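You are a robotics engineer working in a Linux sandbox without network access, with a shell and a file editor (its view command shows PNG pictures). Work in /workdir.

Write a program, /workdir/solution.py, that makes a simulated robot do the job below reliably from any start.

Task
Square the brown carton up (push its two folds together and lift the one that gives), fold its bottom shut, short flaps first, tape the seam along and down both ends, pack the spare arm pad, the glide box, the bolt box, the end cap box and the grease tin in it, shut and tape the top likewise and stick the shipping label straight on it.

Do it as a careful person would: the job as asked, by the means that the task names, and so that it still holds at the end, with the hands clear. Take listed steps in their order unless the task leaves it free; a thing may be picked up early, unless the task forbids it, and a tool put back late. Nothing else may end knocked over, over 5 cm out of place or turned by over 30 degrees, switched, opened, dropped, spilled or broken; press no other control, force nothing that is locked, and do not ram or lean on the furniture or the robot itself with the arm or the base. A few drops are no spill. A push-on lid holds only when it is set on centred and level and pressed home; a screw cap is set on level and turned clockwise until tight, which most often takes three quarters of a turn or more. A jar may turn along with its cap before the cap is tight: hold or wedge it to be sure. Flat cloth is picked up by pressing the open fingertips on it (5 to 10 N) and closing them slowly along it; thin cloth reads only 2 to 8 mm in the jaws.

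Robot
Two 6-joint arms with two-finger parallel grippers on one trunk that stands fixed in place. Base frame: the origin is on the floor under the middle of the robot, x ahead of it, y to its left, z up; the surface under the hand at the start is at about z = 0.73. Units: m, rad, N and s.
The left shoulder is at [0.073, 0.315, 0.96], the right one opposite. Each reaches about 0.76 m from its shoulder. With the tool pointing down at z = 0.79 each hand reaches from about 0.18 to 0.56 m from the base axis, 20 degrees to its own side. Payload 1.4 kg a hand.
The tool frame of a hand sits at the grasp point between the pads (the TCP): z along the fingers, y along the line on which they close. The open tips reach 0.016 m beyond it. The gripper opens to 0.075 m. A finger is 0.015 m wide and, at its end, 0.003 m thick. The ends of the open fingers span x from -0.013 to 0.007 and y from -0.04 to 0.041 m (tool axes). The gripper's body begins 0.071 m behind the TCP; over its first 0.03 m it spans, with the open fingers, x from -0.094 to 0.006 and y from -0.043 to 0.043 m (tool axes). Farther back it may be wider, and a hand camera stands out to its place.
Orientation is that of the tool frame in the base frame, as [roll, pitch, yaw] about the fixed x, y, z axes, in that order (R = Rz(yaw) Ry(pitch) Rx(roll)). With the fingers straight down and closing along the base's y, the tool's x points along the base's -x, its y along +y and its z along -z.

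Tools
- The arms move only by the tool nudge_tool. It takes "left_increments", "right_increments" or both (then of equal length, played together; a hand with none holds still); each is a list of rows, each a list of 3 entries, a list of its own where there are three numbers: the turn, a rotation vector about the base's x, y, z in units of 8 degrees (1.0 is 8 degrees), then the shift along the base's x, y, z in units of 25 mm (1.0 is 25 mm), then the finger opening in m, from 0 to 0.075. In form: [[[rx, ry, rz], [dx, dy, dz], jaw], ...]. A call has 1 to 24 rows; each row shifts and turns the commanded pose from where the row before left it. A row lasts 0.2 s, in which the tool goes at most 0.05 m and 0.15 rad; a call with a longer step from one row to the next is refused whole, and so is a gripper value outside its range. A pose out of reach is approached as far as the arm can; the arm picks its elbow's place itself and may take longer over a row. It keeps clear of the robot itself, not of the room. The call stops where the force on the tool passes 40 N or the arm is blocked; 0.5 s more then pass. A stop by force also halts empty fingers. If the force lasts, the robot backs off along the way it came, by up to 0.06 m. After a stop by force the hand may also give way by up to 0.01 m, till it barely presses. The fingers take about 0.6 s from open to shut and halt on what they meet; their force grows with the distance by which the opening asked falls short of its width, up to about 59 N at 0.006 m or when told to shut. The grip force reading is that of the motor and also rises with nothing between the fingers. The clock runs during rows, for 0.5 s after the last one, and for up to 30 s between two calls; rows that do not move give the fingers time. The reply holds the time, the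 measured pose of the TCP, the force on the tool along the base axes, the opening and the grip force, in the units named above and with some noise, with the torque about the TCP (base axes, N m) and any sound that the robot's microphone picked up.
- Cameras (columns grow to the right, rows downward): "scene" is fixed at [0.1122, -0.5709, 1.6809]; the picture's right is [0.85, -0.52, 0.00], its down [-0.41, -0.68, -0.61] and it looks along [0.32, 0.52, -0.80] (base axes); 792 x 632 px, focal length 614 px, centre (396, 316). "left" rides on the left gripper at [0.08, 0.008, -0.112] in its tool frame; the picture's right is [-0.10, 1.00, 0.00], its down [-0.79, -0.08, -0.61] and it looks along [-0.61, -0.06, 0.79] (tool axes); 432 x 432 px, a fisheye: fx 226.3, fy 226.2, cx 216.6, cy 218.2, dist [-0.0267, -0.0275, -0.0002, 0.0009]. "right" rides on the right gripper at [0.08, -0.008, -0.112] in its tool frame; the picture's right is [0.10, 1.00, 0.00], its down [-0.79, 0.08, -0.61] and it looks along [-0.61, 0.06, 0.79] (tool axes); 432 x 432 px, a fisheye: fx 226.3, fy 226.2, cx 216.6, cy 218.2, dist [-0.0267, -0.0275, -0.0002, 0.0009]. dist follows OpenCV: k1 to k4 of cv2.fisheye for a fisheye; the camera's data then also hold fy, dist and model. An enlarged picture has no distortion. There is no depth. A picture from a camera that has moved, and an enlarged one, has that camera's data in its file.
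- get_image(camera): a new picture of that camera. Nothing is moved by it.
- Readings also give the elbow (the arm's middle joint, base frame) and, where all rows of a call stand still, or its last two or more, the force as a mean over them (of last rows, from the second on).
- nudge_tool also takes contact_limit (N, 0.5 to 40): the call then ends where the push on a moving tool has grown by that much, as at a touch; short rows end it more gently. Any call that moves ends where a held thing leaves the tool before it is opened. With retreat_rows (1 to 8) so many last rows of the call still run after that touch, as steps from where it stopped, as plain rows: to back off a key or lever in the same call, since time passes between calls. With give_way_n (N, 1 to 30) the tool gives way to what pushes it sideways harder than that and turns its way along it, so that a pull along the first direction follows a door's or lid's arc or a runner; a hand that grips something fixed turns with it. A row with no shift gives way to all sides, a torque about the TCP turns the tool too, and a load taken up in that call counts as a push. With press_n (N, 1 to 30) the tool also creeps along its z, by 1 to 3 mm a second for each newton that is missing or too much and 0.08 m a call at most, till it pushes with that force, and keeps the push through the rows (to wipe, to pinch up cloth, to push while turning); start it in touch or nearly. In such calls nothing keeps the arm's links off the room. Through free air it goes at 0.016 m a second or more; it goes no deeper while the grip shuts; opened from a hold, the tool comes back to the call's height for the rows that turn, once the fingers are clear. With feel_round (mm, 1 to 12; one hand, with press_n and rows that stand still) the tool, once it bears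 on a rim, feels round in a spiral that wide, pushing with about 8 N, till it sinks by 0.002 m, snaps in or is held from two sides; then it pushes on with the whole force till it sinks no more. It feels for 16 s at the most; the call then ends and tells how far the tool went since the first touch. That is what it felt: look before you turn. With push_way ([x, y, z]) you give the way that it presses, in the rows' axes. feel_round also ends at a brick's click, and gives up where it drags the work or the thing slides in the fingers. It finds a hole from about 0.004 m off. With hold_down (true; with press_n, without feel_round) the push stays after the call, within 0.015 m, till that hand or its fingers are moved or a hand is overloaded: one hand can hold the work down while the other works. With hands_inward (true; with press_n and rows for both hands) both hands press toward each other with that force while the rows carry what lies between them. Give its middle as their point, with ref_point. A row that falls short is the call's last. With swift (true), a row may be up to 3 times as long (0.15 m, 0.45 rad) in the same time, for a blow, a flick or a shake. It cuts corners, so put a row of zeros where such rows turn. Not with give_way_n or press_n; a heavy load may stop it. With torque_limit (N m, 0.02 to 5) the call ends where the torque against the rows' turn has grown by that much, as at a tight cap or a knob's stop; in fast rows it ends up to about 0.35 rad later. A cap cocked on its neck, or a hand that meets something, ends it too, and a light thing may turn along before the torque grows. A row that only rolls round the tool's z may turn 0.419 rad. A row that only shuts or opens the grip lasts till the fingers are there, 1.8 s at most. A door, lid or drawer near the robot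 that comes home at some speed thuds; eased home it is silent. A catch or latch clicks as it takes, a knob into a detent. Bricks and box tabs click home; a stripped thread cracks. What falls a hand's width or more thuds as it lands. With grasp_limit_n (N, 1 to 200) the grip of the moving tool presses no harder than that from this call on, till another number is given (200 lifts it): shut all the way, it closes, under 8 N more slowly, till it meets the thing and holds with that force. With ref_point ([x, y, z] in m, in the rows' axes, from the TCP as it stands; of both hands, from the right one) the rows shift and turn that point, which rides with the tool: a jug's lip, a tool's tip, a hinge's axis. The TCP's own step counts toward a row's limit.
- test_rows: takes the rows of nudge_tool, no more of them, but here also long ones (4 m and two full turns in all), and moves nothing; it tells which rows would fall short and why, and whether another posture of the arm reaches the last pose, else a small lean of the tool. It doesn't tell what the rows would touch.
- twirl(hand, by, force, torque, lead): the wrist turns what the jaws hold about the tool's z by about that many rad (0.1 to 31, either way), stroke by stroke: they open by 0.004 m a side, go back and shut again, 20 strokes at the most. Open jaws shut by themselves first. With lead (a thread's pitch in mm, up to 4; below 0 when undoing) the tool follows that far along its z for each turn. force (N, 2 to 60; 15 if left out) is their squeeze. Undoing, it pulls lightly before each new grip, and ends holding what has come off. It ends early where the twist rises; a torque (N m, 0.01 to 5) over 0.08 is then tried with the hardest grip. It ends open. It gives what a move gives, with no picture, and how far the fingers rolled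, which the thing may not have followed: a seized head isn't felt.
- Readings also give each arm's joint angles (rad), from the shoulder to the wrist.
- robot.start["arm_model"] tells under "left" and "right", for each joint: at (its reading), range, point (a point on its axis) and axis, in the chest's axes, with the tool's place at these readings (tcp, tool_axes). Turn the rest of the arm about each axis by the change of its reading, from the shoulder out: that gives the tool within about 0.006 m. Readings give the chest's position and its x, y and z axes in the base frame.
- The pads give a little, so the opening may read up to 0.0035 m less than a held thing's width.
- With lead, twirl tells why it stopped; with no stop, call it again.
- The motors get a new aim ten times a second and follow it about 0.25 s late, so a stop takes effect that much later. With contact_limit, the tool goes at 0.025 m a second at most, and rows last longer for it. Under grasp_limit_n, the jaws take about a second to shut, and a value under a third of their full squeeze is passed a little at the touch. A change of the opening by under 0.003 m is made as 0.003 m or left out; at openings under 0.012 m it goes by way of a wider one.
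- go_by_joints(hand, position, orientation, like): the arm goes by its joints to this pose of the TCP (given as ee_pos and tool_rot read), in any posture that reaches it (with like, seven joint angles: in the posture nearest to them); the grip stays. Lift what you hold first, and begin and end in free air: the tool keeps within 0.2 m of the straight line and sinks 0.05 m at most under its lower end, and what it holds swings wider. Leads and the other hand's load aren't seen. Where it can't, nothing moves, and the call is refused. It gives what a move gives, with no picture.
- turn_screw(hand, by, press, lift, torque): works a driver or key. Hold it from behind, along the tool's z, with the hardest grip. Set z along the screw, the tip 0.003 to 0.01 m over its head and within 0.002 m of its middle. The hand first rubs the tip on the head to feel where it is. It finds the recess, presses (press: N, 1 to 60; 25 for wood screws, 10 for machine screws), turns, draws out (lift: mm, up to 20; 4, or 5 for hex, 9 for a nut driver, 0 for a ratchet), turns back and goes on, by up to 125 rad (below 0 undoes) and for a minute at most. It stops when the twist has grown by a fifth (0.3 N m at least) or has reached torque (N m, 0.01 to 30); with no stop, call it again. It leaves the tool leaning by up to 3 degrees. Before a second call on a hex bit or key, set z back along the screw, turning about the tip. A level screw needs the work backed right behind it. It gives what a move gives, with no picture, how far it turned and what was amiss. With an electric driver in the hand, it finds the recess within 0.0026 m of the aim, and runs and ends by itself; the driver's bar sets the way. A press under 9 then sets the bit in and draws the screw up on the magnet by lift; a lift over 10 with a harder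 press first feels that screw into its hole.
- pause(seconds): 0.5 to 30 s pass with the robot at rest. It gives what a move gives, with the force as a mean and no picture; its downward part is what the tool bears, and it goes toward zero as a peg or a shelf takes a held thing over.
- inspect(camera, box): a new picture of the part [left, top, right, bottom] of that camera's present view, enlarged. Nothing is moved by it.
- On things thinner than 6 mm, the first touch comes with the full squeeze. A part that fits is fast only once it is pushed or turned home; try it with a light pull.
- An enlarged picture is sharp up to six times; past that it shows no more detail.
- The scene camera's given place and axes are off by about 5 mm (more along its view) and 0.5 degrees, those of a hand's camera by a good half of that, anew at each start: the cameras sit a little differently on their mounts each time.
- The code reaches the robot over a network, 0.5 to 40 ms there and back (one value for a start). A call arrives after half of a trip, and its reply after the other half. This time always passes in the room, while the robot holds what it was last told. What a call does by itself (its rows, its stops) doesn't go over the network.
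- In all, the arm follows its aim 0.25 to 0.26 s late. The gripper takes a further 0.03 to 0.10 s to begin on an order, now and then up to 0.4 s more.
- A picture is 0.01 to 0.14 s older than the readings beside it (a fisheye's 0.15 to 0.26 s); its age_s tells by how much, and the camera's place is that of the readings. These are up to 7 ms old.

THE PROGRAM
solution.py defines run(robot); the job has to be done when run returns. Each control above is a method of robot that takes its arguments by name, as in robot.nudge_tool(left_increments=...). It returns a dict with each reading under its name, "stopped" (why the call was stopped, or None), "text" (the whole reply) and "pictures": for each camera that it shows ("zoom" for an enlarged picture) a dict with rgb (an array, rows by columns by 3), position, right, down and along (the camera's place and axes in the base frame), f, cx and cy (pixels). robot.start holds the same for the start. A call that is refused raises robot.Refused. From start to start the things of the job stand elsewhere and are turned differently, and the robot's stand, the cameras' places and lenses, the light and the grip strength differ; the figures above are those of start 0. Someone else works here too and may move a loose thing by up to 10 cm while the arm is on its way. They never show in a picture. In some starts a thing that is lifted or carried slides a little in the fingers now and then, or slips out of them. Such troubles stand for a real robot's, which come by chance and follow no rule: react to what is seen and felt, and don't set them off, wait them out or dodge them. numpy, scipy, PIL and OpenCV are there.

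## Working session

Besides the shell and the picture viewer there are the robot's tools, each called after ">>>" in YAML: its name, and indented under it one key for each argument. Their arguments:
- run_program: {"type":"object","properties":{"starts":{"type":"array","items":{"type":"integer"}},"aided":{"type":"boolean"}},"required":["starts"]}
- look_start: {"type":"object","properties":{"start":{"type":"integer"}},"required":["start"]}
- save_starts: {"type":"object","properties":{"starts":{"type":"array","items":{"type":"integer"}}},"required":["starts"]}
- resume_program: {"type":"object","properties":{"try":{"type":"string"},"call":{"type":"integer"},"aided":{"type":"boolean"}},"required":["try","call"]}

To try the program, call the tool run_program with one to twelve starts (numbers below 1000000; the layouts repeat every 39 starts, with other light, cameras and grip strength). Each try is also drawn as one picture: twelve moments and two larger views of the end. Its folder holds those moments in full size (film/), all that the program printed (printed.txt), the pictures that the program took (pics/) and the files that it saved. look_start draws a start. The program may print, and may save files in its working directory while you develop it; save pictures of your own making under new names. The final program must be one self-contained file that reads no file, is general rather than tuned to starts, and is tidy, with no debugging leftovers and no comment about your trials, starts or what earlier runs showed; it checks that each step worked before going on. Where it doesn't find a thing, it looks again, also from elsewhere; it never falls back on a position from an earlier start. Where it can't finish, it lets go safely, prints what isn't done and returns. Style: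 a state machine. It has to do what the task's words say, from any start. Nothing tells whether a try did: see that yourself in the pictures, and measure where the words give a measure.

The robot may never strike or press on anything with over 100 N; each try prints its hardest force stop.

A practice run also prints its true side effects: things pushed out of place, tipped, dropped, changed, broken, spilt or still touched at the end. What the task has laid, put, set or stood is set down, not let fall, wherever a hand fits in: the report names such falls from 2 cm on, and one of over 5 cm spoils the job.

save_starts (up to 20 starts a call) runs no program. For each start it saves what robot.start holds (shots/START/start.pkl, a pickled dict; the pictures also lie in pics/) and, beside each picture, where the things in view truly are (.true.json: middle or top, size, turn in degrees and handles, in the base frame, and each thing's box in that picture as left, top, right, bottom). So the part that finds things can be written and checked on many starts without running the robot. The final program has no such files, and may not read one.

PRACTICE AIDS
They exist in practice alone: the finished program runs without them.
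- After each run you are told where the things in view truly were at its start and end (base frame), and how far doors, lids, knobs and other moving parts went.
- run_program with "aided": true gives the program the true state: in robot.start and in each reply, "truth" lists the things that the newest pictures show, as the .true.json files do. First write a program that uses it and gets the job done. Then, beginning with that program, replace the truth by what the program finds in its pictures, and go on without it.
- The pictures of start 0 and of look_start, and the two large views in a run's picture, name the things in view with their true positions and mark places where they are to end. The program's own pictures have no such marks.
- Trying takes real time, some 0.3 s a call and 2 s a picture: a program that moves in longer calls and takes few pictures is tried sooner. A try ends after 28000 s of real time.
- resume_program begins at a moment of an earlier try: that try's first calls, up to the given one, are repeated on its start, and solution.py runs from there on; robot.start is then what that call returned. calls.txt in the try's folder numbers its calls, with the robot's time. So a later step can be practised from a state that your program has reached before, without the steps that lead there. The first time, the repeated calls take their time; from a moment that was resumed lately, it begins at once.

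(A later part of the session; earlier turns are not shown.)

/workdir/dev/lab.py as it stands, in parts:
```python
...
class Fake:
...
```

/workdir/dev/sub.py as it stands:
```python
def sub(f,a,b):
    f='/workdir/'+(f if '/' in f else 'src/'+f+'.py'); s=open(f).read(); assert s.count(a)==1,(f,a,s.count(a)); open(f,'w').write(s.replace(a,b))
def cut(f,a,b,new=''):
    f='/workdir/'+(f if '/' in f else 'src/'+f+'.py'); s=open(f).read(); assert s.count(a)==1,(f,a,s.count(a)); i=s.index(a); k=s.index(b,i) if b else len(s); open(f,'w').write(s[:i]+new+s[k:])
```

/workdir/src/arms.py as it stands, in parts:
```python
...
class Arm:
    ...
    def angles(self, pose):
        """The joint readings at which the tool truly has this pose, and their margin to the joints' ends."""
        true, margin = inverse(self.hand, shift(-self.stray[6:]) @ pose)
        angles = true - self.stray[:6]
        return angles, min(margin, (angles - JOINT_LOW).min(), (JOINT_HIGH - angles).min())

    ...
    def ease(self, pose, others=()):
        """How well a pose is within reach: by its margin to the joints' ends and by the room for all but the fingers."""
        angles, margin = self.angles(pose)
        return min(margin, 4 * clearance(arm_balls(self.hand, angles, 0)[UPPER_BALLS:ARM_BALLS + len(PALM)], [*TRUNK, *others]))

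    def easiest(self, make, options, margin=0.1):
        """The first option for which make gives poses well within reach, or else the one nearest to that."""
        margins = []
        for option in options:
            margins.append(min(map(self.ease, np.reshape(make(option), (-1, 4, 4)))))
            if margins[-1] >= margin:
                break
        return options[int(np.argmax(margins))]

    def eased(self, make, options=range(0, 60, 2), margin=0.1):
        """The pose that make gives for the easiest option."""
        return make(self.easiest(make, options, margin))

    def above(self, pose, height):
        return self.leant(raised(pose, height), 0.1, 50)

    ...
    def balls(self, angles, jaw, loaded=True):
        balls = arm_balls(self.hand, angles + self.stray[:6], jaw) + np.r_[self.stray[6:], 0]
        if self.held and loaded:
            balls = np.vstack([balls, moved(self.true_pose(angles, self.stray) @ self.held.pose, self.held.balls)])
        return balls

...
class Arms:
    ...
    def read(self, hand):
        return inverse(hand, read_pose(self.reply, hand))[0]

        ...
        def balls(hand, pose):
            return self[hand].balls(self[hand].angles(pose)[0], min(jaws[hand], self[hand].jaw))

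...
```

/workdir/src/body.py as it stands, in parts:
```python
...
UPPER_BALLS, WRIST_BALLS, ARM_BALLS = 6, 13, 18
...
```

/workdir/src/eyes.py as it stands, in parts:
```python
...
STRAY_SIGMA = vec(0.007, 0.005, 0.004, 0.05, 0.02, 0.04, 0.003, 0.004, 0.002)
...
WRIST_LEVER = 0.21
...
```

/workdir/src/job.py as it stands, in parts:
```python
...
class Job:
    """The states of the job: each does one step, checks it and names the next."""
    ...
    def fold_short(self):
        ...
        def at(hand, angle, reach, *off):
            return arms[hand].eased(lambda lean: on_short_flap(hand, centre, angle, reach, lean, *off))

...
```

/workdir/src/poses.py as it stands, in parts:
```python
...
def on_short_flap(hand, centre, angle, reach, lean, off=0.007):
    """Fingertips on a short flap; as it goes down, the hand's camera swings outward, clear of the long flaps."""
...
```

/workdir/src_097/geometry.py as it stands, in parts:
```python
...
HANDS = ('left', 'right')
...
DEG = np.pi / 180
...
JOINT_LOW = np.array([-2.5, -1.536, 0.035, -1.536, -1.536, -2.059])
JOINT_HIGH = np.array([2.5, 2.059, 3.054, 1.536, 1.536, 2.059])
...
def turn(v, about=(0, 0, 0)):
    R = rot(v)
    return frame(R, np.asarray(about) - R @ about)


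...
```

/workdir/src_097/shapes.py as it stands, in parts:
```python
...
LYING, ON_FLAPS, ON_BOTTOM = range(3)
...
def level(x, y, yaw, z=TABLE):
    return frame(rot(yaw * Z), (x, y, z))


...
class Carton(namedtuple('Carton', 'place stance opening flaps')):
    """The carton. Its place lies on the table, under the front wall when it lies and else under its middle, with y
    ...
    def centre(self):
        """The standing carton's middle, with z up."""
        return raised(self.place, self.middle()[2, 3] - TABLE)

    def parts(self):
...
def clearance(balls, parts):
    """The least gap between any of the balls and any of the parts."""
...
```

```bash
cd /workdir; cat dev/lab.py | head -40; cat dev/dd dev/df; cat > dev/t20.py <<'E'
# lean jumps and margins over the accepted range of carton poses
exec(open('/workdir/dev/lab.py').read())
j=Job(Fake(0)); rng=np.random.default_rng(1)
def gap(arm,P,parts):
    return clearance(arm.balls(arm.angles(P)[0],0)[UPPER_BALLS:],parts)
res={}
for n in range(int(sys.argv[1])):
    top=rng.random()<.5; y=rng.choice([-0.05,-0.02,0.01,0.04]); x=0.46 if top else 0.42
    for h in HANDS:
        s=rng.normal(0,1,9)*STRAY_SIGMA*0.8; s[6]+=WRIST_LEVER*s[3]; j.arms[h].stray=s
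    for kind,slack in (('short',1.5),('long',2.5)):
        d=rng.normal(0,1,2); d=d/np.linalg.norm(d)*0.012*slack*rng.random()**.5; dh=rng.uniform(-1,1)*0.09*slack
        c=Carton(level(x+d[0],y+d[1],(54+130*y)*DEG+dh),ON_BOTTOM if top else ON_FLAPS,np.pi/2,np.zeros(4)); centre=c.centre()
        for i,h in enumerate(HANDS):
            arm=j.arms[h]; L=[];M=[];G=[]
            f=on_short_flap if kind=='short' else on_long_flap
            for a in (range(0,161,10) if kind=='short' else range(0,91,10)):
                r=0.058 if kind=='short' else 0.07
                lean=arm.easiest(lambda lean:f(h,centre,a,r,lean),range(0,60,2)); P=f(h,centre,a,r,lean)
                L.append(lean); M.append(arm.ease(P)); 
                if kind=='short' and a<=150: G.append(gap(arm,P,[c.parts()[k] for k in (1,7)]))
            res.setdefault((kind,h),[]).append((np.abs(np.diff(L)).max(),min(M),min(G,default=1),top,y,d[0]*1000,d[1]*1000,dh/DEG,L))
for k,v in res.items():
    print(k,'jumps>8: %d, margin<.05: %d, gap<0: %d of %d'%(sum(r[0]>8 for r in v),sum(r[1]<.05 for r in v),sum(r[2]<0 for r in v),len(v)),'gap pct',np.percentile([r[2] for r in v],(0,5,50)).round(3))
    for r in sorted(v,key=lambda r:-r[0])[:3]+sorted(v,key=lambda r:r[1])[:2]+sorted(v,key=lambda r:r[2])[:2*(k[0]=='short')]: print('   jump %d m %.2f gap %.3f top %d y %.2f d %.0f %.0f dh %.0f'%r[:-1],r[-1])
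E
python3 dev/t20.py 200; grep -n "def parts" -A22 src/shapes.py
```

```text
import sys,os,glob,pickle,json,time
MODULES=('geometry','shapes','body','vision','arms','eyes','poses','job')
for f in MODULES:
    if os.path.exists('/workdir/src/%s.py'%f): exec(compile(open('/workdir/src/%s.py'%f).read(),'/workdir/src/%s.py'%f,'exec'))
exec(open('/workdir/dev/common.py').read())
def load(f):
    d=pickle.load(open(f,'rb')); d['cam']['rgb']=cv2.imread(f[:-4]+'.png')[:,:,::-1]; return d
def sheet(ims,cols,f='/workdir/view/m.png',scale=1):
    h=max(i.shape[0] for i in ims); w=max(i.shape[1] for i in ims); rows=-(-len(ims)//cols); M=np.zeros((rows*h,cols*w,3),np.uint8)
    for n,i in enumerate(ims): M[n//cols*h:n//cols*h+i.shape[0],n%cols*w:n%cols*w+i.shape[1]]=i
    cv2.imwrite(f,cv2.resize(M,None,fx=scale,fy=scale,interpolation=cv2.INTER_AREA))
def which(d):
    if d['cam'].get('model')!='fisheye': return 'scene'
    return min(HANDS,key=lambda h:np.linalg.norm(vec(*d['cam']['position'])-apply(read_pose(d['last'],h),[0.08,0,-0.112])))
def start_of(n): return pickle.load(open('/workdir/shots/%s/start.pkl'%n,'rb'))
class Fake:
    class Refused(Exception): pass
    def __init__(s,n): s.start=start_of(n)
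def note(*a,**k): pass
def peek(*a): return 0
say=true_roller=note
def draw2(v,rgb,parts,others=()):
    im=cv2.resize(np.ascontiguousarray(rgb[...,::-1]),None,fx=2,fy=2,interpolation=cv2.INTER_CUBIC)
    m=cv2.resize(v.free,None,fx=2,fy=2,interpolation=cv2.INTER_NEAREST)==0; im[m]=(im[m]*0.6+(60,0,0)).astype(np.uint8)
    if parts:
        o=Outline(v.pose[:3,3],v.focal[0],parts,list(others),0.006); px,n=o.lay_on(v,v.pose,parts)
        if len(px):
            off,sure=match(v,px,n,o.sides,1.3)
            for p,a,s in zip(px,off,sure): cv2.circle(im,tuple((2*p+0.5).astype(int).tolist()),2,(0,255,0) if s>.4 and abs(a)<1.5 else (0,0,255),-1)
    return im
#!/bin/bash
export OMP_NUM_THREADS=1 OPENBLAS_NUM_THREADS=1; cd /workdir
echo ${@:-0 1 2 3 4 5 6 7 8 9 10 11 12 13 14 15 16 17 18 19} | tr ' ' '\n' | xargs -P2 -I{} sh -c 'python3 dev/dry.py {} > /tmp/dry_{}.txt 2>&1'
for n in ${@:-0 1 2 3 4 5 6 7 8 9 10 11 12 13 14 15 16 17 18 19}; do grep -v calls /tmp/dry_$n.txt | uniq; done
#!/bin/bash
for n in ${@:-0 1 2 3 4 5 6 7 8 9 10 11 12 13 14 15 16 17 18 19}; do grep -v calls /tmp/dry_$n.txt; done | sed -E 's/;? ?around r -0.002@[0-9]+ packing//; s/;? ?way [lr] -?0.00[0-3]@[0-9]+//g; s/;? ?trunk [lr] 0.0[2-9][0-9]@[0-9]+//g; s/;? ?mast r 0.00[2-9]@[0-9]+//;s/;? ?reach l -?0.0[0-3][0-9]@[0-9]+ \+3//' | awk 'NF>2' | uniq | cut -c1-170
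('short', 'left') jumps>8: 0, margin<.05: 0, gap<0: 0 of 200 gap pct [0.018 0.018 0.018]
   jump 0 m 0.16 gap 0.018 top 0 y 0.04 d 0 -13 dh 7 [0, 0, 0, 0, 0, 0, 0, 0, 0, 0, 0, 0, 0, 0, 0, 0, 0]
   jump 0 m 0.28 gap 0.018 top 1 y 0.04 d -10 11 dh 4 [0, 0, 0, 0, 0, 0, 0, 0, 0, 0, 0, 0, 0, 0, 0, 0, 0]
   jump 0 m 0.30 gap 0.018 top 0 y 0.01 d 15 -6 dh 6 [0, 0, 0, 0, 0, 0, 0, 0, 0, 0, 0, 0, 0, 0, 0, 0, 0]
   jump 0 m 0.16 gap 0.018 top 0 y 0.04 d -12 -11 dh 6 [0, 0, 0, 0, 0, 0, 0, 0, 0, 0, 0, 0, 0, 0, 0, 0, 0]
   jump 0 m 0.16 gap 0.018 top 0 y 0.04 d -12 -6 dh 6 [0, 0, 0, 0, 0, 0, 0, 0, 0, 0, 0, 0, 0, 0, 0, 0, 0]
   jump 0 m 0.48 gap 0.018 top 1 y -0.02 d 4 -14 dh -7 [0, 0, 0, 0, 0, 0, 0, 0, 0, 0, 0, 0, 0, 0, 0, 0, 0]
   jump 0 m 0.28 gap 0.018 top 0 y 0.01 d -8 0 dh -3 [0, 0, 0, 0, 0, 0, 0, 0, 0, 0, 0, 0, 0, 0, 0, 0, 0]
('short', 'right') jumps>8: 15, margin<.05: 0, gap<0: 14 of 200 gap pct [-0.031 -0.018  0.015]
   jump 46 m 0.07 gap -0.016 top 1 y 0.01 d -4 -7 dh 6 [36, 36, 34, 34, 32, 32, 28, 26, 24, 22, 58, 58, 12, 58, 58, 58, 58]
   jump 46 m 0.10 gap -0.015 top 0 y -0.05 d 2 -15 dh 7 [28, 28, 28, 28, 28, 26, 24, 22, 20, 20, 58, 12, 8, 8, 8, 8, 8]
   jump 44 m 0.10 gap -0.021 top 1 y -0.02 d 13 -2 dh 4 [34, 34, 32, 32, 32, 30, 28, 26, 22, 20, 54, 14, 12, 12, 14, 14, 58]
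   jump 28 m 0.06 gap -0.016 top 0 y 0.04 d 12 -6 dh 7 [46, 44, 44, 44, 42, 40, 38, 34, 32, 30, 58, 58, 58, 58, 58, 58, 58]
   jump 46 m 0.07 gap -0.016 top 1 y 0.01 d -4 -7 dh 6 [36, 36, 34, 34, 32, 32, 28, 26, 24, 22, 58, 58, 12, 58, 58, 58, 58]
   jump 24 m 0.10 gap -0.031 top 1 y 0.04 d -6 15 dh 6 [46, 46, 46, 44, 44, 42, 38, 36, 34, 32, 56, 52, 48, 50, 52, 54, 58]
   jump 30 m 0.10 gap -0.028 top 1 y 0.04 d 11 12 dh 6 [44, 44, 44, 42, 42, 40, 38, 34, 32, 30, 54, 52, 22, 50, 52, 54, 56]
('long', 'left') jumps>8: 0, margin<.05: 0, gap<0: 0 of 200 gap pct [1. 1. 1.]
   jump 0 m 0.30 gap 1.000 top 0 y 0.04 d -18 -13 dh -6 [0, 0, 0, 0, 0, 0, 0, 0, 0, 0]
   jump 0 m 0.49 gap 1.000 top 1 y 0.04 d -10 9 dh -11 [0, 0, 0, 0, 0, 0, 0, 0, 0, 0]
   jump 0 m 0.40 gap 1.000 top 0 y 0.01 d -13 23 dh -7 [0, 0, 0, 0, 0, 0, 0, 0, 0, 0]
   jump 0 m 0.20 gap 1.000 top 0 y 0.04 d -17 0 dh 10 [0, 0, 0, 0, 0, 0, 0, 0, 0, 0]
   jump 0 m 0.20 gap 1.000 top 0 y 0.04 d -21 4 dh 6 [0, 0, 0, 0, 0, 0, 0, 0, 0, 0]
('long', 'right') jumps>8: 0, margin<.05: 0, gap<0: 0 of 200 gap pct [1. 1. 1.]
   jump 0 m 0.56 gap 1.000 top 0 y 0.04 d -18 -13 dh -6 [0, 0, 0, 0, 0, 0, 0, 0, 0, 0]
   jump 0 m 0.47 gap 1.000 top 1 y 0.04 d -10 9 dh -11 [0, 0, 0, 0, 0, 0, 0, 0, 0, 0]
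   jump 0 m 0.52 gap 1.000 top 0 y 0.01 d -13 23 dh -7 [0, 0, 0, 0, 0, 0, 0, 0, 0, 0]
   jump 0 m 0.23 gap 1.000 top 0 y 0.01 d -5 -27 dh 13 [0, 0, 0, 0, 0, 0, 0, 0, 0, 0]
   jump 0 m 0.29 gap 1.000 top 0 y 0.01 d 11 9 dh 12 [0, 0, 0, 0, 0, 0, 0, 0, 0, 0]
97:    def parts(self):
98-        parts, far_end = [], np.pi / 2 if self.stance == ON_BOTTOM else 0.0
99-        for i, wall in enumerate(wall_frames(self.opening)):
100-            span, crease = (LENGTH, WIDTH)[i % 2], CREASES[i % 2]
101-            parts.append(box(wall, (2 * crease, span, CARD), BROWN))
102-            for end, angle in ((-1, self.flaps[i]), (1, far_end)):
103-                hinge = wall @ shift(end * crease * X) @ turn(-end * angle * Y)
104-                parts.append(box(hinge @ shift(end * FLAP / 2 * X), (FLAP, span - SLOT, CARD), BROWN))
105-        return placed(self.middle(), parts)
106-
107-
108-def clearance(balls, parts):
109-    """The least gap between any of the balls and any of the parts."""
110-    if not parts:
111-        return 1.0
112-    poses, half = np.array([part.pose for part in parts]), np.array([part.half for part in parts])
113-    local = np.einsum('pji,pbj->pbi', poses[:, :3, :3], balls[:, :3] - poses[:, None, :3, 3])
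114-    beyond = np.abs(local) - half[:, None]
115-    discs = np.array([part.disc for part in parts])
116-    beyond[discs, :, 0] = np.hypot(local[discs, :, 0], local[discs, :, 1]) - half[discs, :1]
117-    beyond[discs, :, 1] = -1
118-    return (np.linalg.norm(np.maximum(beyond, 0), axis=2) + np.minimum(beyond.max(2), 0) - balls[:, 3]).min()
```

```bash
cd /workdir; python3 - <<'E'
exec(open('/workdir/dev/sub.py').read())
sub('arms','''        """The first option for which make gives poses well within reach, or else the one nearest to that."""''',
'''        """The first option for which make gives poses well within reach, or else the one nearest to that. A much later
        option isn't worth a slight gain."""''')
sub('arms',"return options[int(np.argmax(margins))]","return options[int(np.argmax(np.minimum(margins, margin) - 0.002 * np.arange(len(margins))))]")
sub('arms','''    def above(self, pose, height):''','''    def unrolled(self, pose):
        """A pose rolled back about the fingers, if need be, till the wrist is well off the end of its roll."""
        roll = self.angles(pose)[0][5]
        return pose @ turn((np.clip(roll, JOINT_LOW[5] + 0.14, JOINT_HIGH[5] - 0.14) - roll) * Z)

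    def above(self, pose, height):''')
sub('job',"return arms[hand].eased(lambda lean: on_short_flap(hand, centre, angle, reach, lean, *off))","return arms[hand].eased(lambda lean: arms[hand].unrolled(on_short_flap(hand, centre, angle, reach, lean, *off)))")
E
sed -i "s/f=on_short_flap if kind=='short' else on_long_flap/f=(lambda *a:arm.unrolled(on_short_flap(*a))) if kind=='short' else on_long_flap/" dev/t20.py; python3 dev/t20.py 300 | grep -A7 "'short', 'right'"; sed -n 1,22p runs/104_start43/log.txt | cut -c1-220;  awk '/== turn_over/{f=1} f' runs/104_start43/log.txt | grep -v haul | cut -c1-230 | head -48
```

```text
('short', 'right') jumps>8: 0, margin<.05: 0, gap<0: 4 of 300 gap pct [-0.006  0.004  0.015]
   jump 6 m 0.07 gap 0.009 top 1 y 0.01 d 2 -14 dh 8 [36, 36, 36, 34, 34, 32, 30, 26, 24, 22, 16, 14, 12, 14, 14, 14, 16]
   jump 4 m 0.10 gap 0.000 top 0 y 0.04 d 0 -13 dh 7 [42, 42, 40, 40, 38, 38, 34, 32, 30, 28, 24, 20, 18, 18, 18, 18, 18]
   jump 4 m 0.12 gap 0.004 top 1 y 0.04 d -10 11 dh 4 [40, 38, 38, 38, 36, 36, 32, 30, 28, 26, 22, 20, 18, 18, 18, 20, 20]
   jump 6 m 0.07 gap 0.009 top 1 y 0.01 d 2 -14 dh 8 [36, 36, 36, 34, 34, 32, 30, 26, 24, 22, 16, 14, 12, 14, 14, 14, 16]
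   jump 4 m 0.07 gap 0.000 top 0 y 0.04 d -4 -15 dh 7 [42, 42, 42, 40, 40, 38, 34, 32, 30, 28, 24, 20, 18, 18, 18, 18, 18]
   jump 4 m 0.10 gap -0.006 top 1 y 0.04 d -6 15 dh 6 [46, 46, 46, 44, 44, 42, 38, 36, 34, 32, 28, 26, 24, 24, 24, 26, 28]
   jump 4 m 0.10 gap -0.006 top 1 y 0.04 d 6 14 dh 7 [46, 46, 44, 44, 42, 40, 38, 36, 32, 30, 28, 24, 22, 24, 24, 26, 26]
24 survey met 0.69 gauge  -2.2   0.9  -0.2 mm  0.1 deg | spare -1 1 -1 | glide -1 2 -0 | bolt  -1 1 0 | end c -1 1 -0 | greas -2 2 0 | label -2 1 0 | order -2 2 -0 | gun -2 0 1 | packi -2 1 0 | feede -2 2 -0
24 leaflet met 0.56 at [0.73 -0.04] turn -2.13
24 == turn_gun t=32 rss 297
26 find met [0.49] gun at 0.504 -0.360 0.771 6 err -1.8 -1.1 -0.3 mm 0.4 deg
29 find met [0.49] gun at 0.506 -0.360 0.771 5 err -0.6 -1.0 0.3 mm 0.3 deg
34 find met [0.43 0.43] gun at 0.506 -0.358 0.771 5 err -0.5 0.7 0.3 mm 0.2 deg
35    down r dp [1 0 3] F [ 0.4 -0. -2.1] jaw 74.6
38    grip r dp [0 0 0] F [-0.2 0.1 0.3] jaw 21.8
42 held met [0.49] moved [-1.6 1.1 -1.8] turned [ 0. 0.2 -0.2] gun at 0.402 -0.488 0.841 43 err -1.6 -0.5 2.5 mm 0.7 deg
46    set r dp [18 1 11] F [-2. -1.3 -4.2] jaw 21.8
47    ! nudge_tool {'stopped': 'stopped in row 2 (right hand): the force on the tool passed its limit at 40 N (the readings are from after the stop); the commanded pose is now the measured 
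48    TROUBLE turn_gun stopped in row 2 (right hand): the force on the tool passed its limit at 40 N (the readings are from after the stop); the commanded pose is now the measured one T[0.426 -0.055 0.737] a[0.96 -0.28 -
48 == recover t=78
60 carton met [0.92] at 0.447 0.027 -16 open 2 flaps 0/-0/2/2 err [-2.2 0.8 -0.1] -0.2 tilt 0 open 2.0 bot 0/0/0/-0 top ?/0/0/-0
60 == turn_gun t=90 rss 297
62 find met [0.60] gun at 0.402 -0.474 0.772 40 err -1.5 0.5 0.6 mm 0.6 deg
65 find met [0.47] gun at 0.406 -0.475 0.772 39 err 2.7 -0.8 0.5 mm -0.2 deg
70 find met [0.33 0.33] gun at 0.407 -0.473 0.772 40 err 3.1 1.7 0.7 mm 0.5 deg
71    down r dp [0 0 1] F [ 0.6 -0.2 -1. ] jaw 74.6
74    grip r dp [ 1 0 -2] F [-0.8 -0. 1.3] jaw 21.8
78 held met [0.33 0.36 0.23 0.12 0.20] moved [-0.1 -0.5 -5.7] turned [ 0.1 -4.4 -0.7] gun at 0.384 -0.489 0.826 43 err 0.9 0.6 2.0 mm 0.1 deg
81    set r dp [1 2 6] F [ 0.5 -0. -2.4] jaw 21.8
370 == turn_over t=498
374 carton met [0.50] at 0.428 -0.033 58 open 90 flaps 92/90/91/90 err [-0.6 0.9 0.7] -0.6 tilt 0 open 88.4 bot 90/93/90/92 top 1/0/2/-0
385 lean met [0.09 0.11 0.13 0.11 0.06 0.15 0.14 0.12 0.12 0.23 0.34 0.40] leans [136.83 123.63 98.03 93.38 74.17 57.49 47.02 27.97 8.13 3.73 12.69 12.92] best 12.92 at [-6.2 2.8 -7.9] at 0.428 -0.033 58 open 90 flaps 92/90/91/90 
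385    up l dp [ -3 -10 0] F [-5.2 -5.8 0.3] jaw 0.0
385    up r dp [-3 8 7] F [4.1 2.9 0.8] jaw 0.0
386    up T[0.421 -0.057 0.946] a[-0.17 0.14 -0.98] b44 tilt 13 open 88.4 bot 90/93/90/92 top 1/0/1/-0 F [-5 -6 0] [4 3 1]
388    down l dp [ -2 -12 9] F [-4.8 -5.6 0.1] jaw 0.0
388    down r dp [-2 8 12] F [ 6.5 5.9 -1.4] jaw 0.0
393 carton met [0.37 0.36 0.37 0.41] at 0.420 -0.053 41 open 90 flaps 90/90/90/90 err [0.6 2.5 0.6] -1.0 tilt -0 open 88.4 bot 90/93/90/92 top 1/0/1/-0
394    TROUBLE turn_over the carton didn't turn over T[0.419 -0.055 0.866] a[-0.00 -0.00 -1.00] b42 tilt -0 open 88.4 bot 90/93/90/92 top 1/0/1/-0 F [ 1 -2 -3] [0 0 0]
394 == recover t=537
403 carton met [0.47 0.51] at 0.418 -0.055 42 open 90 flaps 90/90/90/90 err [-1.3 0.3 0.7] -0.6 tilt 0 open 88.4 bot 90/93/90/92 top 1/0/1/-0
403 == turn_over t=553
407 carton met [0.48] at 0.418 -0.054 41 open 90 flaps 91/90/90/90 err [-0.9 1.9 0.6] -1.3 tilt -0 open 88.4 bot 90/93/90/92 top 1/0/1/-0
418 lean met [0.16 0.12 0.07 0.13 0.18 0.16 0.13 0.09 0.09 0.13 0.39 0.38] leans [143.67 122.26 104.80 85.22 79.46 52.03 50.20 32.08 13.06 3.62 18.37 19.17] best 18.37 at [ 2.5 3.5 -0.2] at 0.418 -0.054 41 open 90 flaps 91/90/90/9
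418    up l dp [-11 0 10] F [-5. -8.1 -1.2] jaw 0.0
418    up r dp [ 9 -1 -2] F [3.4 4.1 1.5] jaw 0.0
419    up T[0.405 -0.044 0.876] a[0.29 -0.15 0.94] b-124 tilt -19 open 88.4 bot 90/90/90/90 top 1/0/1/0 F [-5 -8 -1] [3 4 2]
421    down l dp [-12 -2 9] F [-4.7 -7.7 -0.8] jaw 0.3
421    down r dp [10 -2 5] F [ 5.6 6.8 -0.2] jaw 0.0
426 carton met [0.37 0.38 0.36 0.35] at 0.422 -0.049 52 open 90 flaps 90/90/90/90 err [-0.7 4.3 84.7] -0.2 tilt -0 open 88.4 bot 90/90/90/90 top 1/0/1/0
426 carton met [0.47] at 0.422 -0.051 51 open 93 flaps 0/1/1/0 err [-0.5 2. 0.7] -1.0 tilt -0 open 88.4 bot 90/90/90/90 top 1/0/1/0
426 == fetch_board t=590
429 find met [0.72 0.72] order board at 0.493 0.306 0.728 -4 err -0.9 4.4 -1.9 mm -0.4 deg
429 find met [0.44 0.45] spare arm pad at 0.589 0.305 0.742 86 err 0.1 9.3 -0.3 mm -0.2 deg
429 find met [0.57] glide box at 0.381 0.354 0.741 85 err -0.9 4.3 -0.6 mm -0.7 deg
429 find met [0.64] bolt box at 0.476 0.353 0.741 -94 err -0.8 3.9 -0.5 mm -0.3 deg
429 find met [0.69] end cap box at 0.374 0.258 0.742 -5 err -0.7 2.9 -0.4 mm -0.9 deg
429 find met [0.66] grease tin at 0.479 0.255 0.741 -4 err -2.0 2.1 -0.5 mm 89.7 deg
433 carton met [0.64] at 0.422 -0.050 51 open 93 flaps 0/0/0/0 err [-0.3 3.2 0.6] -1.1 tilt 0 open 88.4 bot 90/90/90/90 top 1/0/1/0
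448 carton met [0.59] at 0.374 0.042 56 open 93 flaps 1/-0/-1/0 err [0.5 2.9 0.6] -1.5 tilt 0 open 88.4 bot 90/90/90/90 top 1/0/1/0
449 == pack t=622
452 find met [0.32 0.32] spare arm pad at 0.594 0.302 0.742 86 err 5.9 5.9 -0.3 mm 0.2 deg
457 find met [0.43 0.44] spare arm pad at 0.595 0.296 0.743 86 err 6.3 0.4 0.0 mm -0.2 deg
458    down l dp [2 3 5] F [-0.2 -0.5 -0.7] jaw 74.9
461    TROUBLE pack the jaws don't get round the spare arm pad T[0.373 0.039 0.782] a[-0.00 -0.00 1.00] b-123 tilt 0 open 88.4 bot 90/90/90/90 top 1/0/1/0 F [ 1 0 -4] [ 1 0 -3]
461 == recover t=636
469 carton met [0.75] at 0.372 0.041 57 open 93 flaps -0/0/2/1 err [-1.1 1.4 1. ] -0.6 tilt -0 open 88.4 bot 90/90/90/90 top 1/0/1/0
469 == fetch_board t=646
472 find met [0.84 0.84] order board at 0.493 0.304 0.729 -4 err -0.9 2.7 -1.4 mm -0.2 deg
472 find met [0.39 0.37] spare arm pad at 0.588 0.298 0.742 86 err -0.4 2.2 -0.0 mm -0.3 deg
472 find met [0.72] glide box at 0.381 0.352 0.741 85 err -0.2 2.2 -0.6 mm -0.7 deg
472 find met [0.72] bolt box at 0.476 0.350 0.741 -94 err -0.7 1.7 -0.5 mm -0.3 deg
472 find met [0.89] end cap box at 0.375 0.257 0.742 -5 err 0.3 1.1 -0.1 mm -1.2 deg
472 find met [0.79] grease tin at 0.478 0.255 0.741 -4 err -2.2 1.7 -0.7 mm 89.9 deg
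473 == pack t=651
476 find met [0.35 0.34] spare arm pad at 0.594 0.299 0.742 86 err 5.9 3.3 -0.1 mm 0.2 deg
481 find met [0.35 0.35] spare arm pad at 0.595 0.299 0.743 86 err 6.6 2.8 0.0 mm 0.0 deg
```

```bash
cd /workdir; dev/o 520 3 104_start43/n0457_find 104_start47/$(ls runs/104_start47 | grep find | awk -F'[n_]' '$2>380' | sed -n 8p | sed 's/.pkl//') 101_start24/n0403_find >/dev/null 2>&1; grep -h -E "spare arm pad at" runs/104_start*/log.txt runs/101_start*/log.txt | grep find | cut -c1-120 | head -70; grep -n "spare arm pad" src/shapes.py; sed -n 1,60p src/shapes.py
```

```text
429 find met [0.44 0.45] spare arm pad at 0.589 0.305 0.742 86 err 0.1 9.3 -0.3 mm -0.2 deg
452 find met [0.32 0.32] spare arm pad at 0.594 0.302 0.742 86 err 5.9 5.9 -0.3 mm 0.2 deg
457 find met [0.43 0.44] spare arm pad at 0.595 0.296 0.743 86 err 6.3 0.4 0.0 mm -0.2 deg
472 find met [0.39 0.37] spare arm pad at 0.588 0.298 0.742 86 err -0.4 2.2 -0.0 mm -0.3 deg
476 find met [0.35 0.34] spare arm pad at 0.594 0.299 0.742 86 err 5.9 3.3 -0.1 mm 0.2 deg
481 find met [0.35 0.35] spare arm pad at 0.595 0.299 0.743 86 err 6.6 2.8 0.0 mm 0.0 deg
355 find met [0.50] spare arm pad at 0.520 0.322 0.742 -90 err -0.6 5.1 -0.5 mm -0.2 deg
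378 find met [0.40 0.40] spare arm pad at 0.523 0.322 0.742 -90 err 2.6 5.5 -0.7 mm 0.3 deg
392 find met [0.58] spare arm pad at 0.301 0.320 0.742 -89 err -0.3 3.2 -1.0 mm 1.2 deg
395 find met [0.76] spare arm pad at 0.302 0.318 0.743 -90 err 0.5 1.2 0.2 mm 0.4 deg
400 find met [0.67] spare arm pad at 0.303 0.318 0.742 -90 err 1.3 1.1 -0.2 mm 0.6 deg
365 find met [0.55] spare arm pad at 0.508 0.263 0.742 -94 err -0.9 -0.0 -0.2 mm -0.1 deg
386 find met [0.64] spare arm pad at 0.510 0.264 0.743 -93 err 1.0 1.1 0.2 mm 0.6 deg
389 find met [0.62] spare arm pad at 0.512 0.263 0.742 -93 err 2.3 0.3 -0.2 mm 1.0 deg
370 find met [0.44 0.49] spare arm pad at 0.637 0.305 0.742 94 err -2.1 11.9 -0.7 mm 0.1 deg
392 find met [0.44 0.36] spare arm pad at 0.636 0.305 0.741 94 err -2.7 11.3 -1.2 mm -0.1 deg
405 find met [0.43 0.44] spare arm pad at 0.574 0.305 0.742 93 err -1.8 11.2 -0.5 mm -0.4 deg
409 find met [0.42 0.42] spare arm pad at 0.582 0.296 0.743 93 err 6.3 1.7 0.1 mm 0.2 deg
413 find met [0.43 0.43] spare arm pad at 0.583 0.296 0.741 93 err 7.3 2.1 -1.1 mm -0.1 deg
428 find met [0.47] spare arm pad at 0.576 0.295 0.742 92 err 0.3 1.1 -0.5 mm -0.8 deg
432 find met [0.43 0.43] spare arm pad at 0.583 0.291 0.743 93 err 7.6 -3.5 0.5 mm -0.6 deg
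436 find met [0.45] spare arm pad at 0.583 0.292 0.742 93 err 6.8 -2.1 -0.9 mm -0.3 deg
375 find met [0.49] spare arm pad at 0.563 0.242 0.742 86 err 0.8 2.4 -0.4 mm 0.0 deg
396 find met [0.51] spare arm pad at 0.564 0.240 0.742 86 err 2.1 0.6 -0.1 mm 0.2 deg
401 find met [0.57] spare arm pad at 0.565 0.241 0.742 87 err 2.5 1.0 -0.3 mm 0.4 deg
358 find met [0.35 0.35] spare arm pad at 0.405 0.368 0.742 84 err 0.1 4.0 -0.9 mm 0.0 deg
380 find met [0.49] spare arm pad at 0.405 0.364 0.741 84 err 0.5 -0.4 -1.5 mm 0.0 deg
392 find met [0.51] spare arm pad at 0.344 0.358 0.741 84 err -1.2 -0.7 -1.4 mm -0.3 deg
396 find met [0.54] spare arm pad at 0.349 0.357 0.743 84 err 3.3 -1.8 0.8 mm -0.5 deg
401 find met [0.45 0.45] spare arm pad at 0.347 0.357 0.742 84 err 1.7 -1.9 -0.3 mm -0.3 deg
410 find met [0.59] spare arm pad at 0.635 0.456 0.741 83 err -1.7 0.8 -1.2 mm 0.2 deg
431 find met [0.58] spare arm pad at 0.635 0.456 0.741 83 err -1.4 1.7 -1.7 mm 0.5 deg
445 find met [0.57] spare arm pad at 0.530 0.451 0.741 83 err -2.7 1.5 -1.5 mm -0.2 deg
448 find met [0.39 0.39] spare arm pad at 0.534 0.454 0.743 83 err 0.8 4.4 0.4 mm 0.1 deg
453 find met [0.42 0.42] spare arm pad at 0.535 0.454 0.743 83 err 2.3 4.4 0.7 mm 0.1 deg
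357 find met [0.49] spare arm pad at 0.596 0.390 0.742 -88 err -1.2 7.7 -0.3 mm -0.3 deg
378 find met [0.50] spare arm pad at 0.595 0.389 0.741 -88 err -2.4 6.1 -1.5 mm 0.3 deg
390 find met [0.53] spare arm pad at 0.538 0.380 0.740 -89 err -2.5 2.1 -2.0 mm 0.4 deg
394 find met [0.63] spare arm pad at 0.539 0.378 0.743 -89 err -1.3 0.5 0.2 mm 0.1 deg
399 find met [0.48] spare arm pad at 0.540 0.378 0.742 -89 err -0.4 0.4 -0.5 mm 0.3 deg
382 find met [0.56] spare arm pad at 0.620 0.462 0.742 -79 err 1.7 4.5 -0.5 mm -1.2 deg
403 find met [0.45] spare arm pad at 0.618 0.462 0.741 -80 err 0.1 4.6 -1.2 mm -2.5 deg
416 find met [0.68] spare arm pad at 0.525 0.452 0.740 -79 err 1.5 2.1 -2.4 mm -0.4 deg
419 find met [0.56] spare arm pad at 0.524 0.453 0.743 -79 err 0.8 3.9 0.3 mm -0.3 deg
424 find met [0.73] spare arm pad at 0.526 0.454 0.743 -79 err 2.5 4.2 0.6 mm -0.4 deg
347 find met [0.52] spare arm pad at 0.601 0.355 0.742 78 err -0.8 0.4 -0.6 mm 0.6 deg
368 find met [0.56] spare arm pad at 0.602 0.355 0.742 79 err 0.6 0.3 -0.9 mm 1.6 deg
380 find met [0.62] spare arm pad at 0.547 0.351 0.740 79 err 0.7 -1.0 -2.1 mm 1.3 deg
383 find met [0.57] spare arm pad at 0.548 0.352 0.741 78 err 0.8 0.4 -1.9 mm 0.4 deg
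388 find met [0.54] spare arm pad at 0.550 0.354 0.743 78 err 3.1 2.6 0.5 mm 0.6 deg
483 find met [0.46] spare arm pad at 0.604 0.450 0.741 -85 err -2.1 4.2 -1.1 mm 0.9 deg
504 find met [0.51] spare arm pad at 0.606 0.450 0.741 -85 err -0.2 3.5 -1.4 mm 0.9 deg
517 find met [0.57] spare arm pad at 0.528 0.443 0.741 -86 err -1.2 2.4 -1.9 mm -0.2 deg
520 find met [0.63] spare arm pad at 0.529 0.444 0.743 -86 err -0.8 3.2 0.4 mm -0.2 deg
525 find met [0.46] spare arm pad at 0.531 0.443 0.743 -86 err 1.7 2.6 0.7 mm -0.4 deg
358 find met [0.53] spare arm pad at 0.569 0.394 0.742 -78 err -0.7 4.8 -0.8 mm -0.6 deg
379 find met [0.55] spare arm pad at 0.565 0.407 0.743 -76 err -4.4 18.1 0.6 mm 1.4 deg
394 find met [0.55] spare arm pad at 0.569 0.393 0.742 -78 err -0.3 2.4 -0.3 mm -0.3 deg
398 find met [0.46] spare arm pad at 0.573 0.389 0.743 -78 err 3.9 -1.2 0.2 mm -0.3 deg
403 find met [0.48] spare arm pad at 0.574 0.389 0.742 -77 err 4.5 -0.9 -0.5 mm 0.0 deg
416 find met [0.52] spare arm pad at 0.570 0.396 0.742 -77 err -0.3 5.4 -0.6 mm -0.2 deg
420 find met [0.53] spare arm pad at 0.576 0.389 0.743 -77 err 5.0 -1.5 0.3 mm -0.0 deg
425 find met [0.52] spare arm pad at 0.572 0.397 0.742 -76 err 1.1 7.2 -0.5 mm 1.1 deg
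350 find met [0.69] spare arm pad at 0.512 0.369 0.742 85 err -1.1 2.1 -0.5 mm -0.4 deg
371 find met [0.41 0.41] spare arm pad at 0.511 0.370 0.742 85 err -2.8 3.2 -0.7 mm 0.0 deg
385 find met [0.42 0.42] spare arm pad at 0.292 0.367 0.742 86 err -2.3 1.3 -0.9 mm -0.2 deg
388 find met [0.59] spare arm pad at 0.292 0.368 0.743 86 err -2.1 2.3 0.3 mm -0.5 deg
393 find met [0.65] spare arm pad at 0.294 0.368 0.743 86 err -0.5 2.7 0.4 mm -0.3 deg
458 find met [0.45] spare arm pad at 0.427 0.402 0.742 -102 err -0.8 4.0 -1.0 mm 0.3 deg
479 find met [0.48] spare arm pad at 0.426 0.401 0.741 -102 err -1.7 2.7 -1.0 mm 0.5 deg
49:    'spare arm pad': [box(shift(0, 0, 0.012), (0.158, 0.047, 0.023), BLACK)],


# ---------------------------------------------------------------- the things, as boxes and discs

TABLE, BOARD = 0.73, 0.012
LENGTH, WIDTH, CARD, FLAP, SLOT = 0.24, 0.17, 0.004, 0.086, 0.007
CREASES = (0.051, 0.047)
ROLLER, ROLLER_RADIUS = vec(0.1415, -0.0505, 0.002), 0.012
GREY, BROWN, WOOD, AMBER, RED, BLUE, GREEN, BLACK, WHITE = range(9)
LYING, ON_FLAPS, ON_BOTTOM = range(3)

Part = namedtuple('Part', 'pose half colour disc')


def box(pose, size, colour):
    return Part(pose, np.asarray(size, float) / 2, colour, False)


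def disc(pose, diameter, height, colour):
    return Part(pose, vec(diameter, diameter, height) / 2, colour, True)


def placed(pose, parts):
    return [part._replace(pose=pose @ part.pose) for part in parts]


def level(x, y, yaw, z=TABLE):
    return frame(rot(yaw * Z), (x, y, z))


def heading(pose):
    return np.arctan2(pose[1, 0], pose[0, 0])


def slid(pose, x):
    """A pose shifted by x[:2] on the table and turned by x[2] about its own upright."""
    return shift(x[0], x[1], 0) @ turn(x[2] * Z, pose[:3, 3]) @ pose


def within(base, size, pose):
    """Whether a pose lies over a rectangle of this size round a base."""
    return (np.abs(apply(inv(base), pose[:3, 3])[:2]) < np.divide(size, 2)).all()


# Each thing's frame lies under it, on what it stands on; the gun's lies in its middle, with x toward its nose.
SHAPES = {
    'order board': [box(shift(0, 0, BOARD / 2), (0.34, 0.2, BOARD), WOOD)],
    'packing board': [box(shift(0, 0, BOARD / 2), (0.34, 0.28, BOARD), WOOD)],
    'spare arm pad': [box(shift(0, 0, 0.012), (0.158, 0.047, 0.023), BLACK)],
    'glide box': [box(shift(0, 0, 0.019), (0.075, 0.05, 0.038), BLUE)],
    'bolt box': [box(shift(0, 0, 0.015), (0.06, 0.04, 0.03), RED)],
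    'end cap box': [box(shift(0, 0, 0.017), (0.055, 0.04, 0.034), AMBER)],
    'grease tin': [disc(shift(0, 0, 0.015), 0.052, 0.03, GREEN)],
    'feeder': [box(shift(0, 0, 0.037), (0.106, 0.119, 0.074), BLACK)],
    'label': [box(np.eye(4), (0.114, 0.076, 0.001), WHITE)],
    'gun': [disc(shift(0.036, 0.0095, 0.002), 0.107, 0.047, AMBER), disc(shift(0.036, 0.0095, 0.006), 0.072, 0.04, RED),
            box(shift(-0.089, -0.016, 0.001), (0.125, 0.02, 0.027), RED), disc(shift(ROLLER), 0.024, 0.047, AMBER),
            disc(shift(ROLLER + 0.001 * Z), 0.022, 0.05, BLACK),
            box(shift(0.1137, 0.0007, 0.002) @ turn(-49.6 * DEG * Z), (0.114, 0.001, 0.047), AMBER)],
}
```

View /workdir/view/m.png

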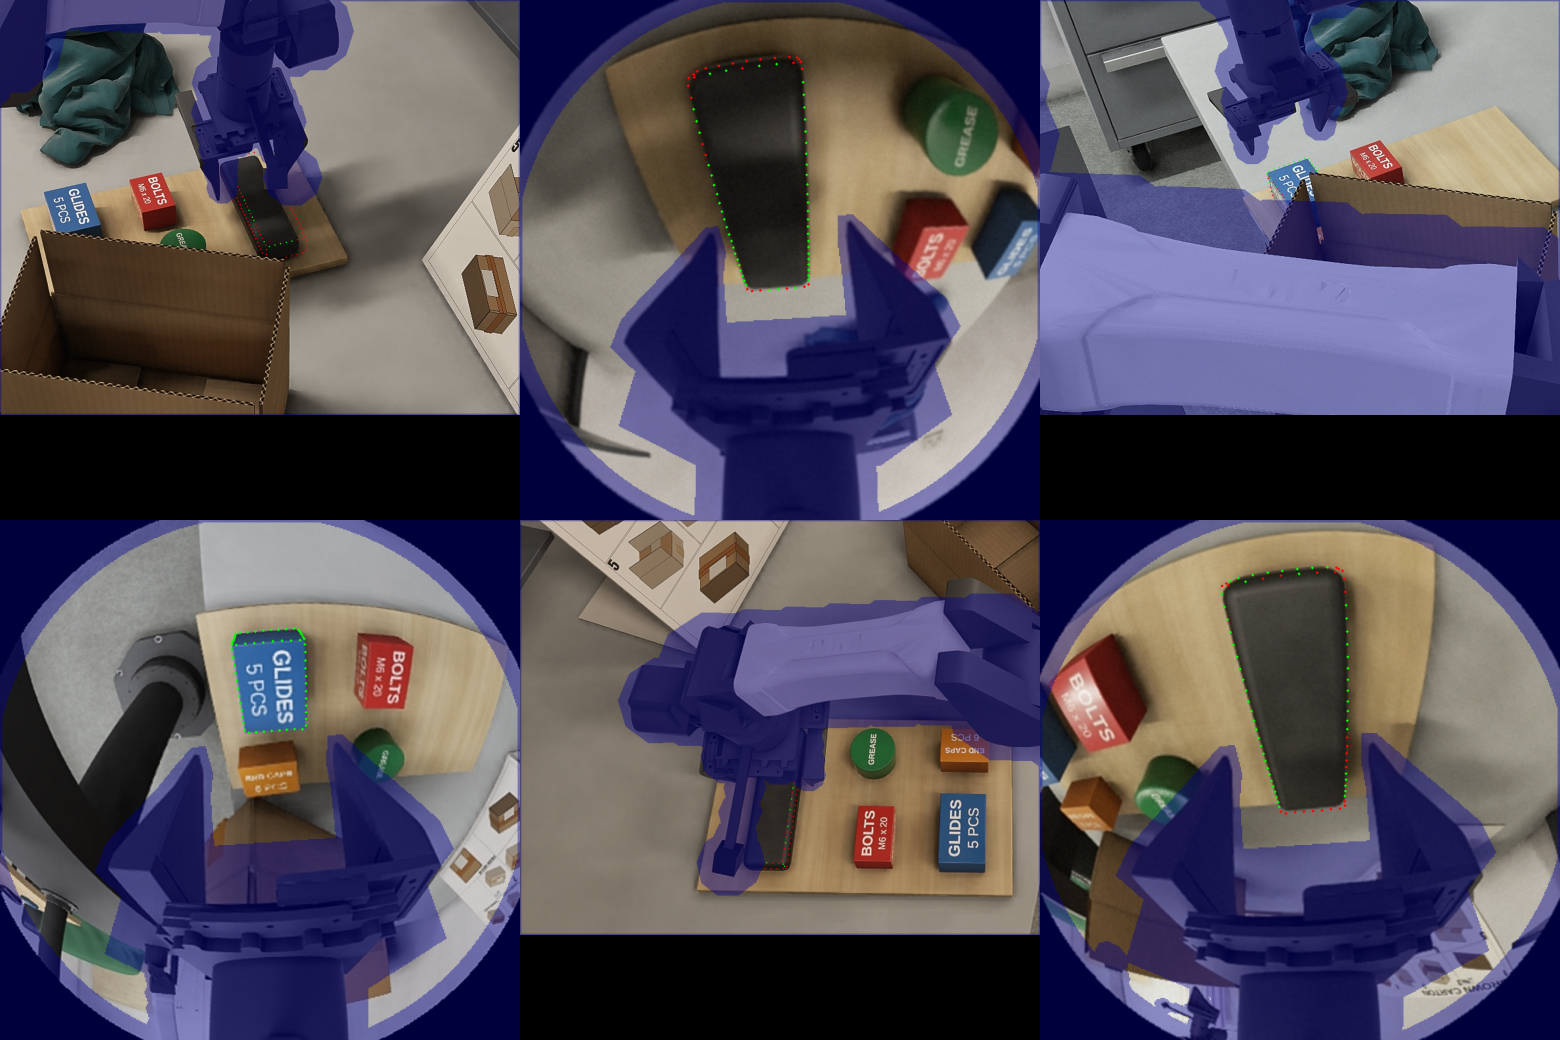

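```bash
cd /workdir; grep -B6 -A3 "round the end cap" runs/104_start43/log.txt | cut -c1-170; grep -B5 "round the spare" runs/104_start47/log.txt | cut -c1-170; grep -E "^(4[0-9]|5[0-9]|60) " runs/104_start43/calls.txt | tr '\n' ';'; dev/crop 104_start43 0.42 -0.48 0.78 0.2 520 3 41 42 48 >/dev/null 2>&1; grep -h -m1 "set r" runs/104_start*/log.txt runs/101_start*/log.txt runs/098_start*/log.txt | cut -c1-80 | tr '\n' ';'
```

```text
556    set l dp [ 0 -1 3] F [ 0. 0.2 -1. ] jaw 39.3
560 packed met 0.38 bolt box at 0.391 0.064 0.762 146 err -2.5 3.1 1.1 mm -0.4 deg
560 == pack t=772
563 find met [0.82] end cap box at 0.374 0.260 0.742 -4 err -0.1 4.1 -0.4 mm 0.0 deg
567 find met [0.90] end cap box at 0.375 0.259 0.741 -4 err 0.4 3.5 -0.6 mm 0.2 deg
568    down l dp [-1 3 11] F [ 1.1 -0.7 -7.9] jaw 74.9
569    TROUBLE pack the jaws don't get round the end cap box T[0.372 0.035 0.782] a[0.00 0.00 1.00] b-123 tilt 0 open 88.4 bot 90/90/90/90 top -1/0/1/0 F [ 1 -1 -8] [0 0 
569 == recover t=780
577 carton met [0.68] at 0.370 0.035 56 open 93 flaps -1/0/1/0 err [-1.7 0.3 1. ] -0.4 tilt 0 open 88.4 bot 90/90/90/90 top -1/0/1/0
577 == fetch_board t=790
405 find met [0.74] grease tin at 0.471 0.243 0.741 4 err -2.7 5.6 -0.7 mm -89.5 deg
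405 == pack t=549
409 find met [0.42 0.42] spare arm pad at 0.582 0.296 0.743 93 err 6.3 1.7 0.1 mm 0.2 deg
413 find met [0.43 0.43] spare arm pad at 0.583 0.296 0.741 93 err 7.3 2.1 -1.1 mm -0.1 deg
414    down l dp [1 0 1] F [ 0.4 0. -1.2] jaw 74.5
417    TROUBLE pack the jaws don't get round the spare arm pad T[0.376 0.006 0.782] a[0.00 -0.00 1.00] b-130 tilt -0 open 87.7 bot 90/91/90/90 top 0/-0/0/0 F [ 1 0 -4] [ 
40 71.0 s nudge_tool;41 71.0 s inspect;42 71.1 s get_image;43 72.7 s nudge_tool;44 73.8 s nudge_tool;45 74.9 s nudge_tool;46 76.6 s nudge_tool;47 77.5 s nudge_tool;48 77.5 s inspect;49 78.5 s nudge_tool;50 80.0 s pause;51 81.7 s nudge_tool;52 84.0 s nudge_tool;53 86.6 s nudge_tool;54 87.3 s go_by_joints;55 88.4 s nudge_tool;56 89.1 s go_by_joints;57 90.2 s nudge_tool;58 90.3 s inspect;59 90.3 s get_image;60 90.3 s get_image;46    set r dp [18 1 11] F [-2. -1.3 -4.2] jaw 21.8;45    set r dp [ 0 -2 6] F [ 0.5 0. -2.8] jaw 21.7;46    set r dp [-1 1 4] F [ 0.2 -1. -5. ] jaw 21.8;45    set r dp [2 0 6] F [ 0.2 -0.4 -2.9] jaw 21.7;44    set r dp [-2 -3 7] F [ 1. -0.2 -4. ] jaw 21.8;45    set r dp [ 1 -2 1] F [ 0.3 0.1 -0.9] jaw 21.8;45    set r dp [-1 -1 5] F [ 0.7 0.1 -2.9] jaw 21.8;44    set r dp [0 1 0] F [-0.3 -0. 0.5] jaw 21.6;43    set r dp [0 1 6] F [ 0.6 -0.7 -5. ] jaw 21.8;45    set r dp [1 1 6] F [ 0.6 -0.4 -3.2] jaw 21.8;44    set r dp [-1 0 5] F [ 0.5 -0.2 -3.1] jaw 21.7;45    set r dp [ 0 -2 5] F [ 0.7 0.1 -3.1] jaw 21.7;45    set r dp [3 1 0] F [-0.1 -0.5 -1.3] jaw 21.8;43    set r dp [-1 1 6] F [ 0.9 -0.7 -5.1] jaw 21.9;43    set r dp [-1 -1 6] F [ 0.6 -0.2 -3.6] jaw 21.8;45    set r dp [-1 -1 5] F [ 0.8 -0.6 -5.5] jaw 21.8;43    set r dp [-3 3 4] F [ 0.8 -0.9 -3.7] jaw 21.8;43    set r dp [-1 0 5] F [ 0.7 -0.6 -3.9] jaw 21.8;45    set r dp [-1 -1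 8] F [ 0.8 -0.6 -5.3] jaw 21.8;45    set r dp [1 1 4] F [ 0.1 -0.3 -1.7] jaw 21.8;46    set r dp [3 0 6] F [ 0.2 -0.3 -3.1] jaw 21.8;46    set r dp [ 0 -2 9] F [ 0.5 -0.3 -3.5] jaw 22.0;44    set r dp [0 1 2] F [ 0.1 -0.3 -1.4] jaw 21.7;46    set r dp [0 2 6] F [ 0.2 -1.2 -5.1] jaw 21.9;
```

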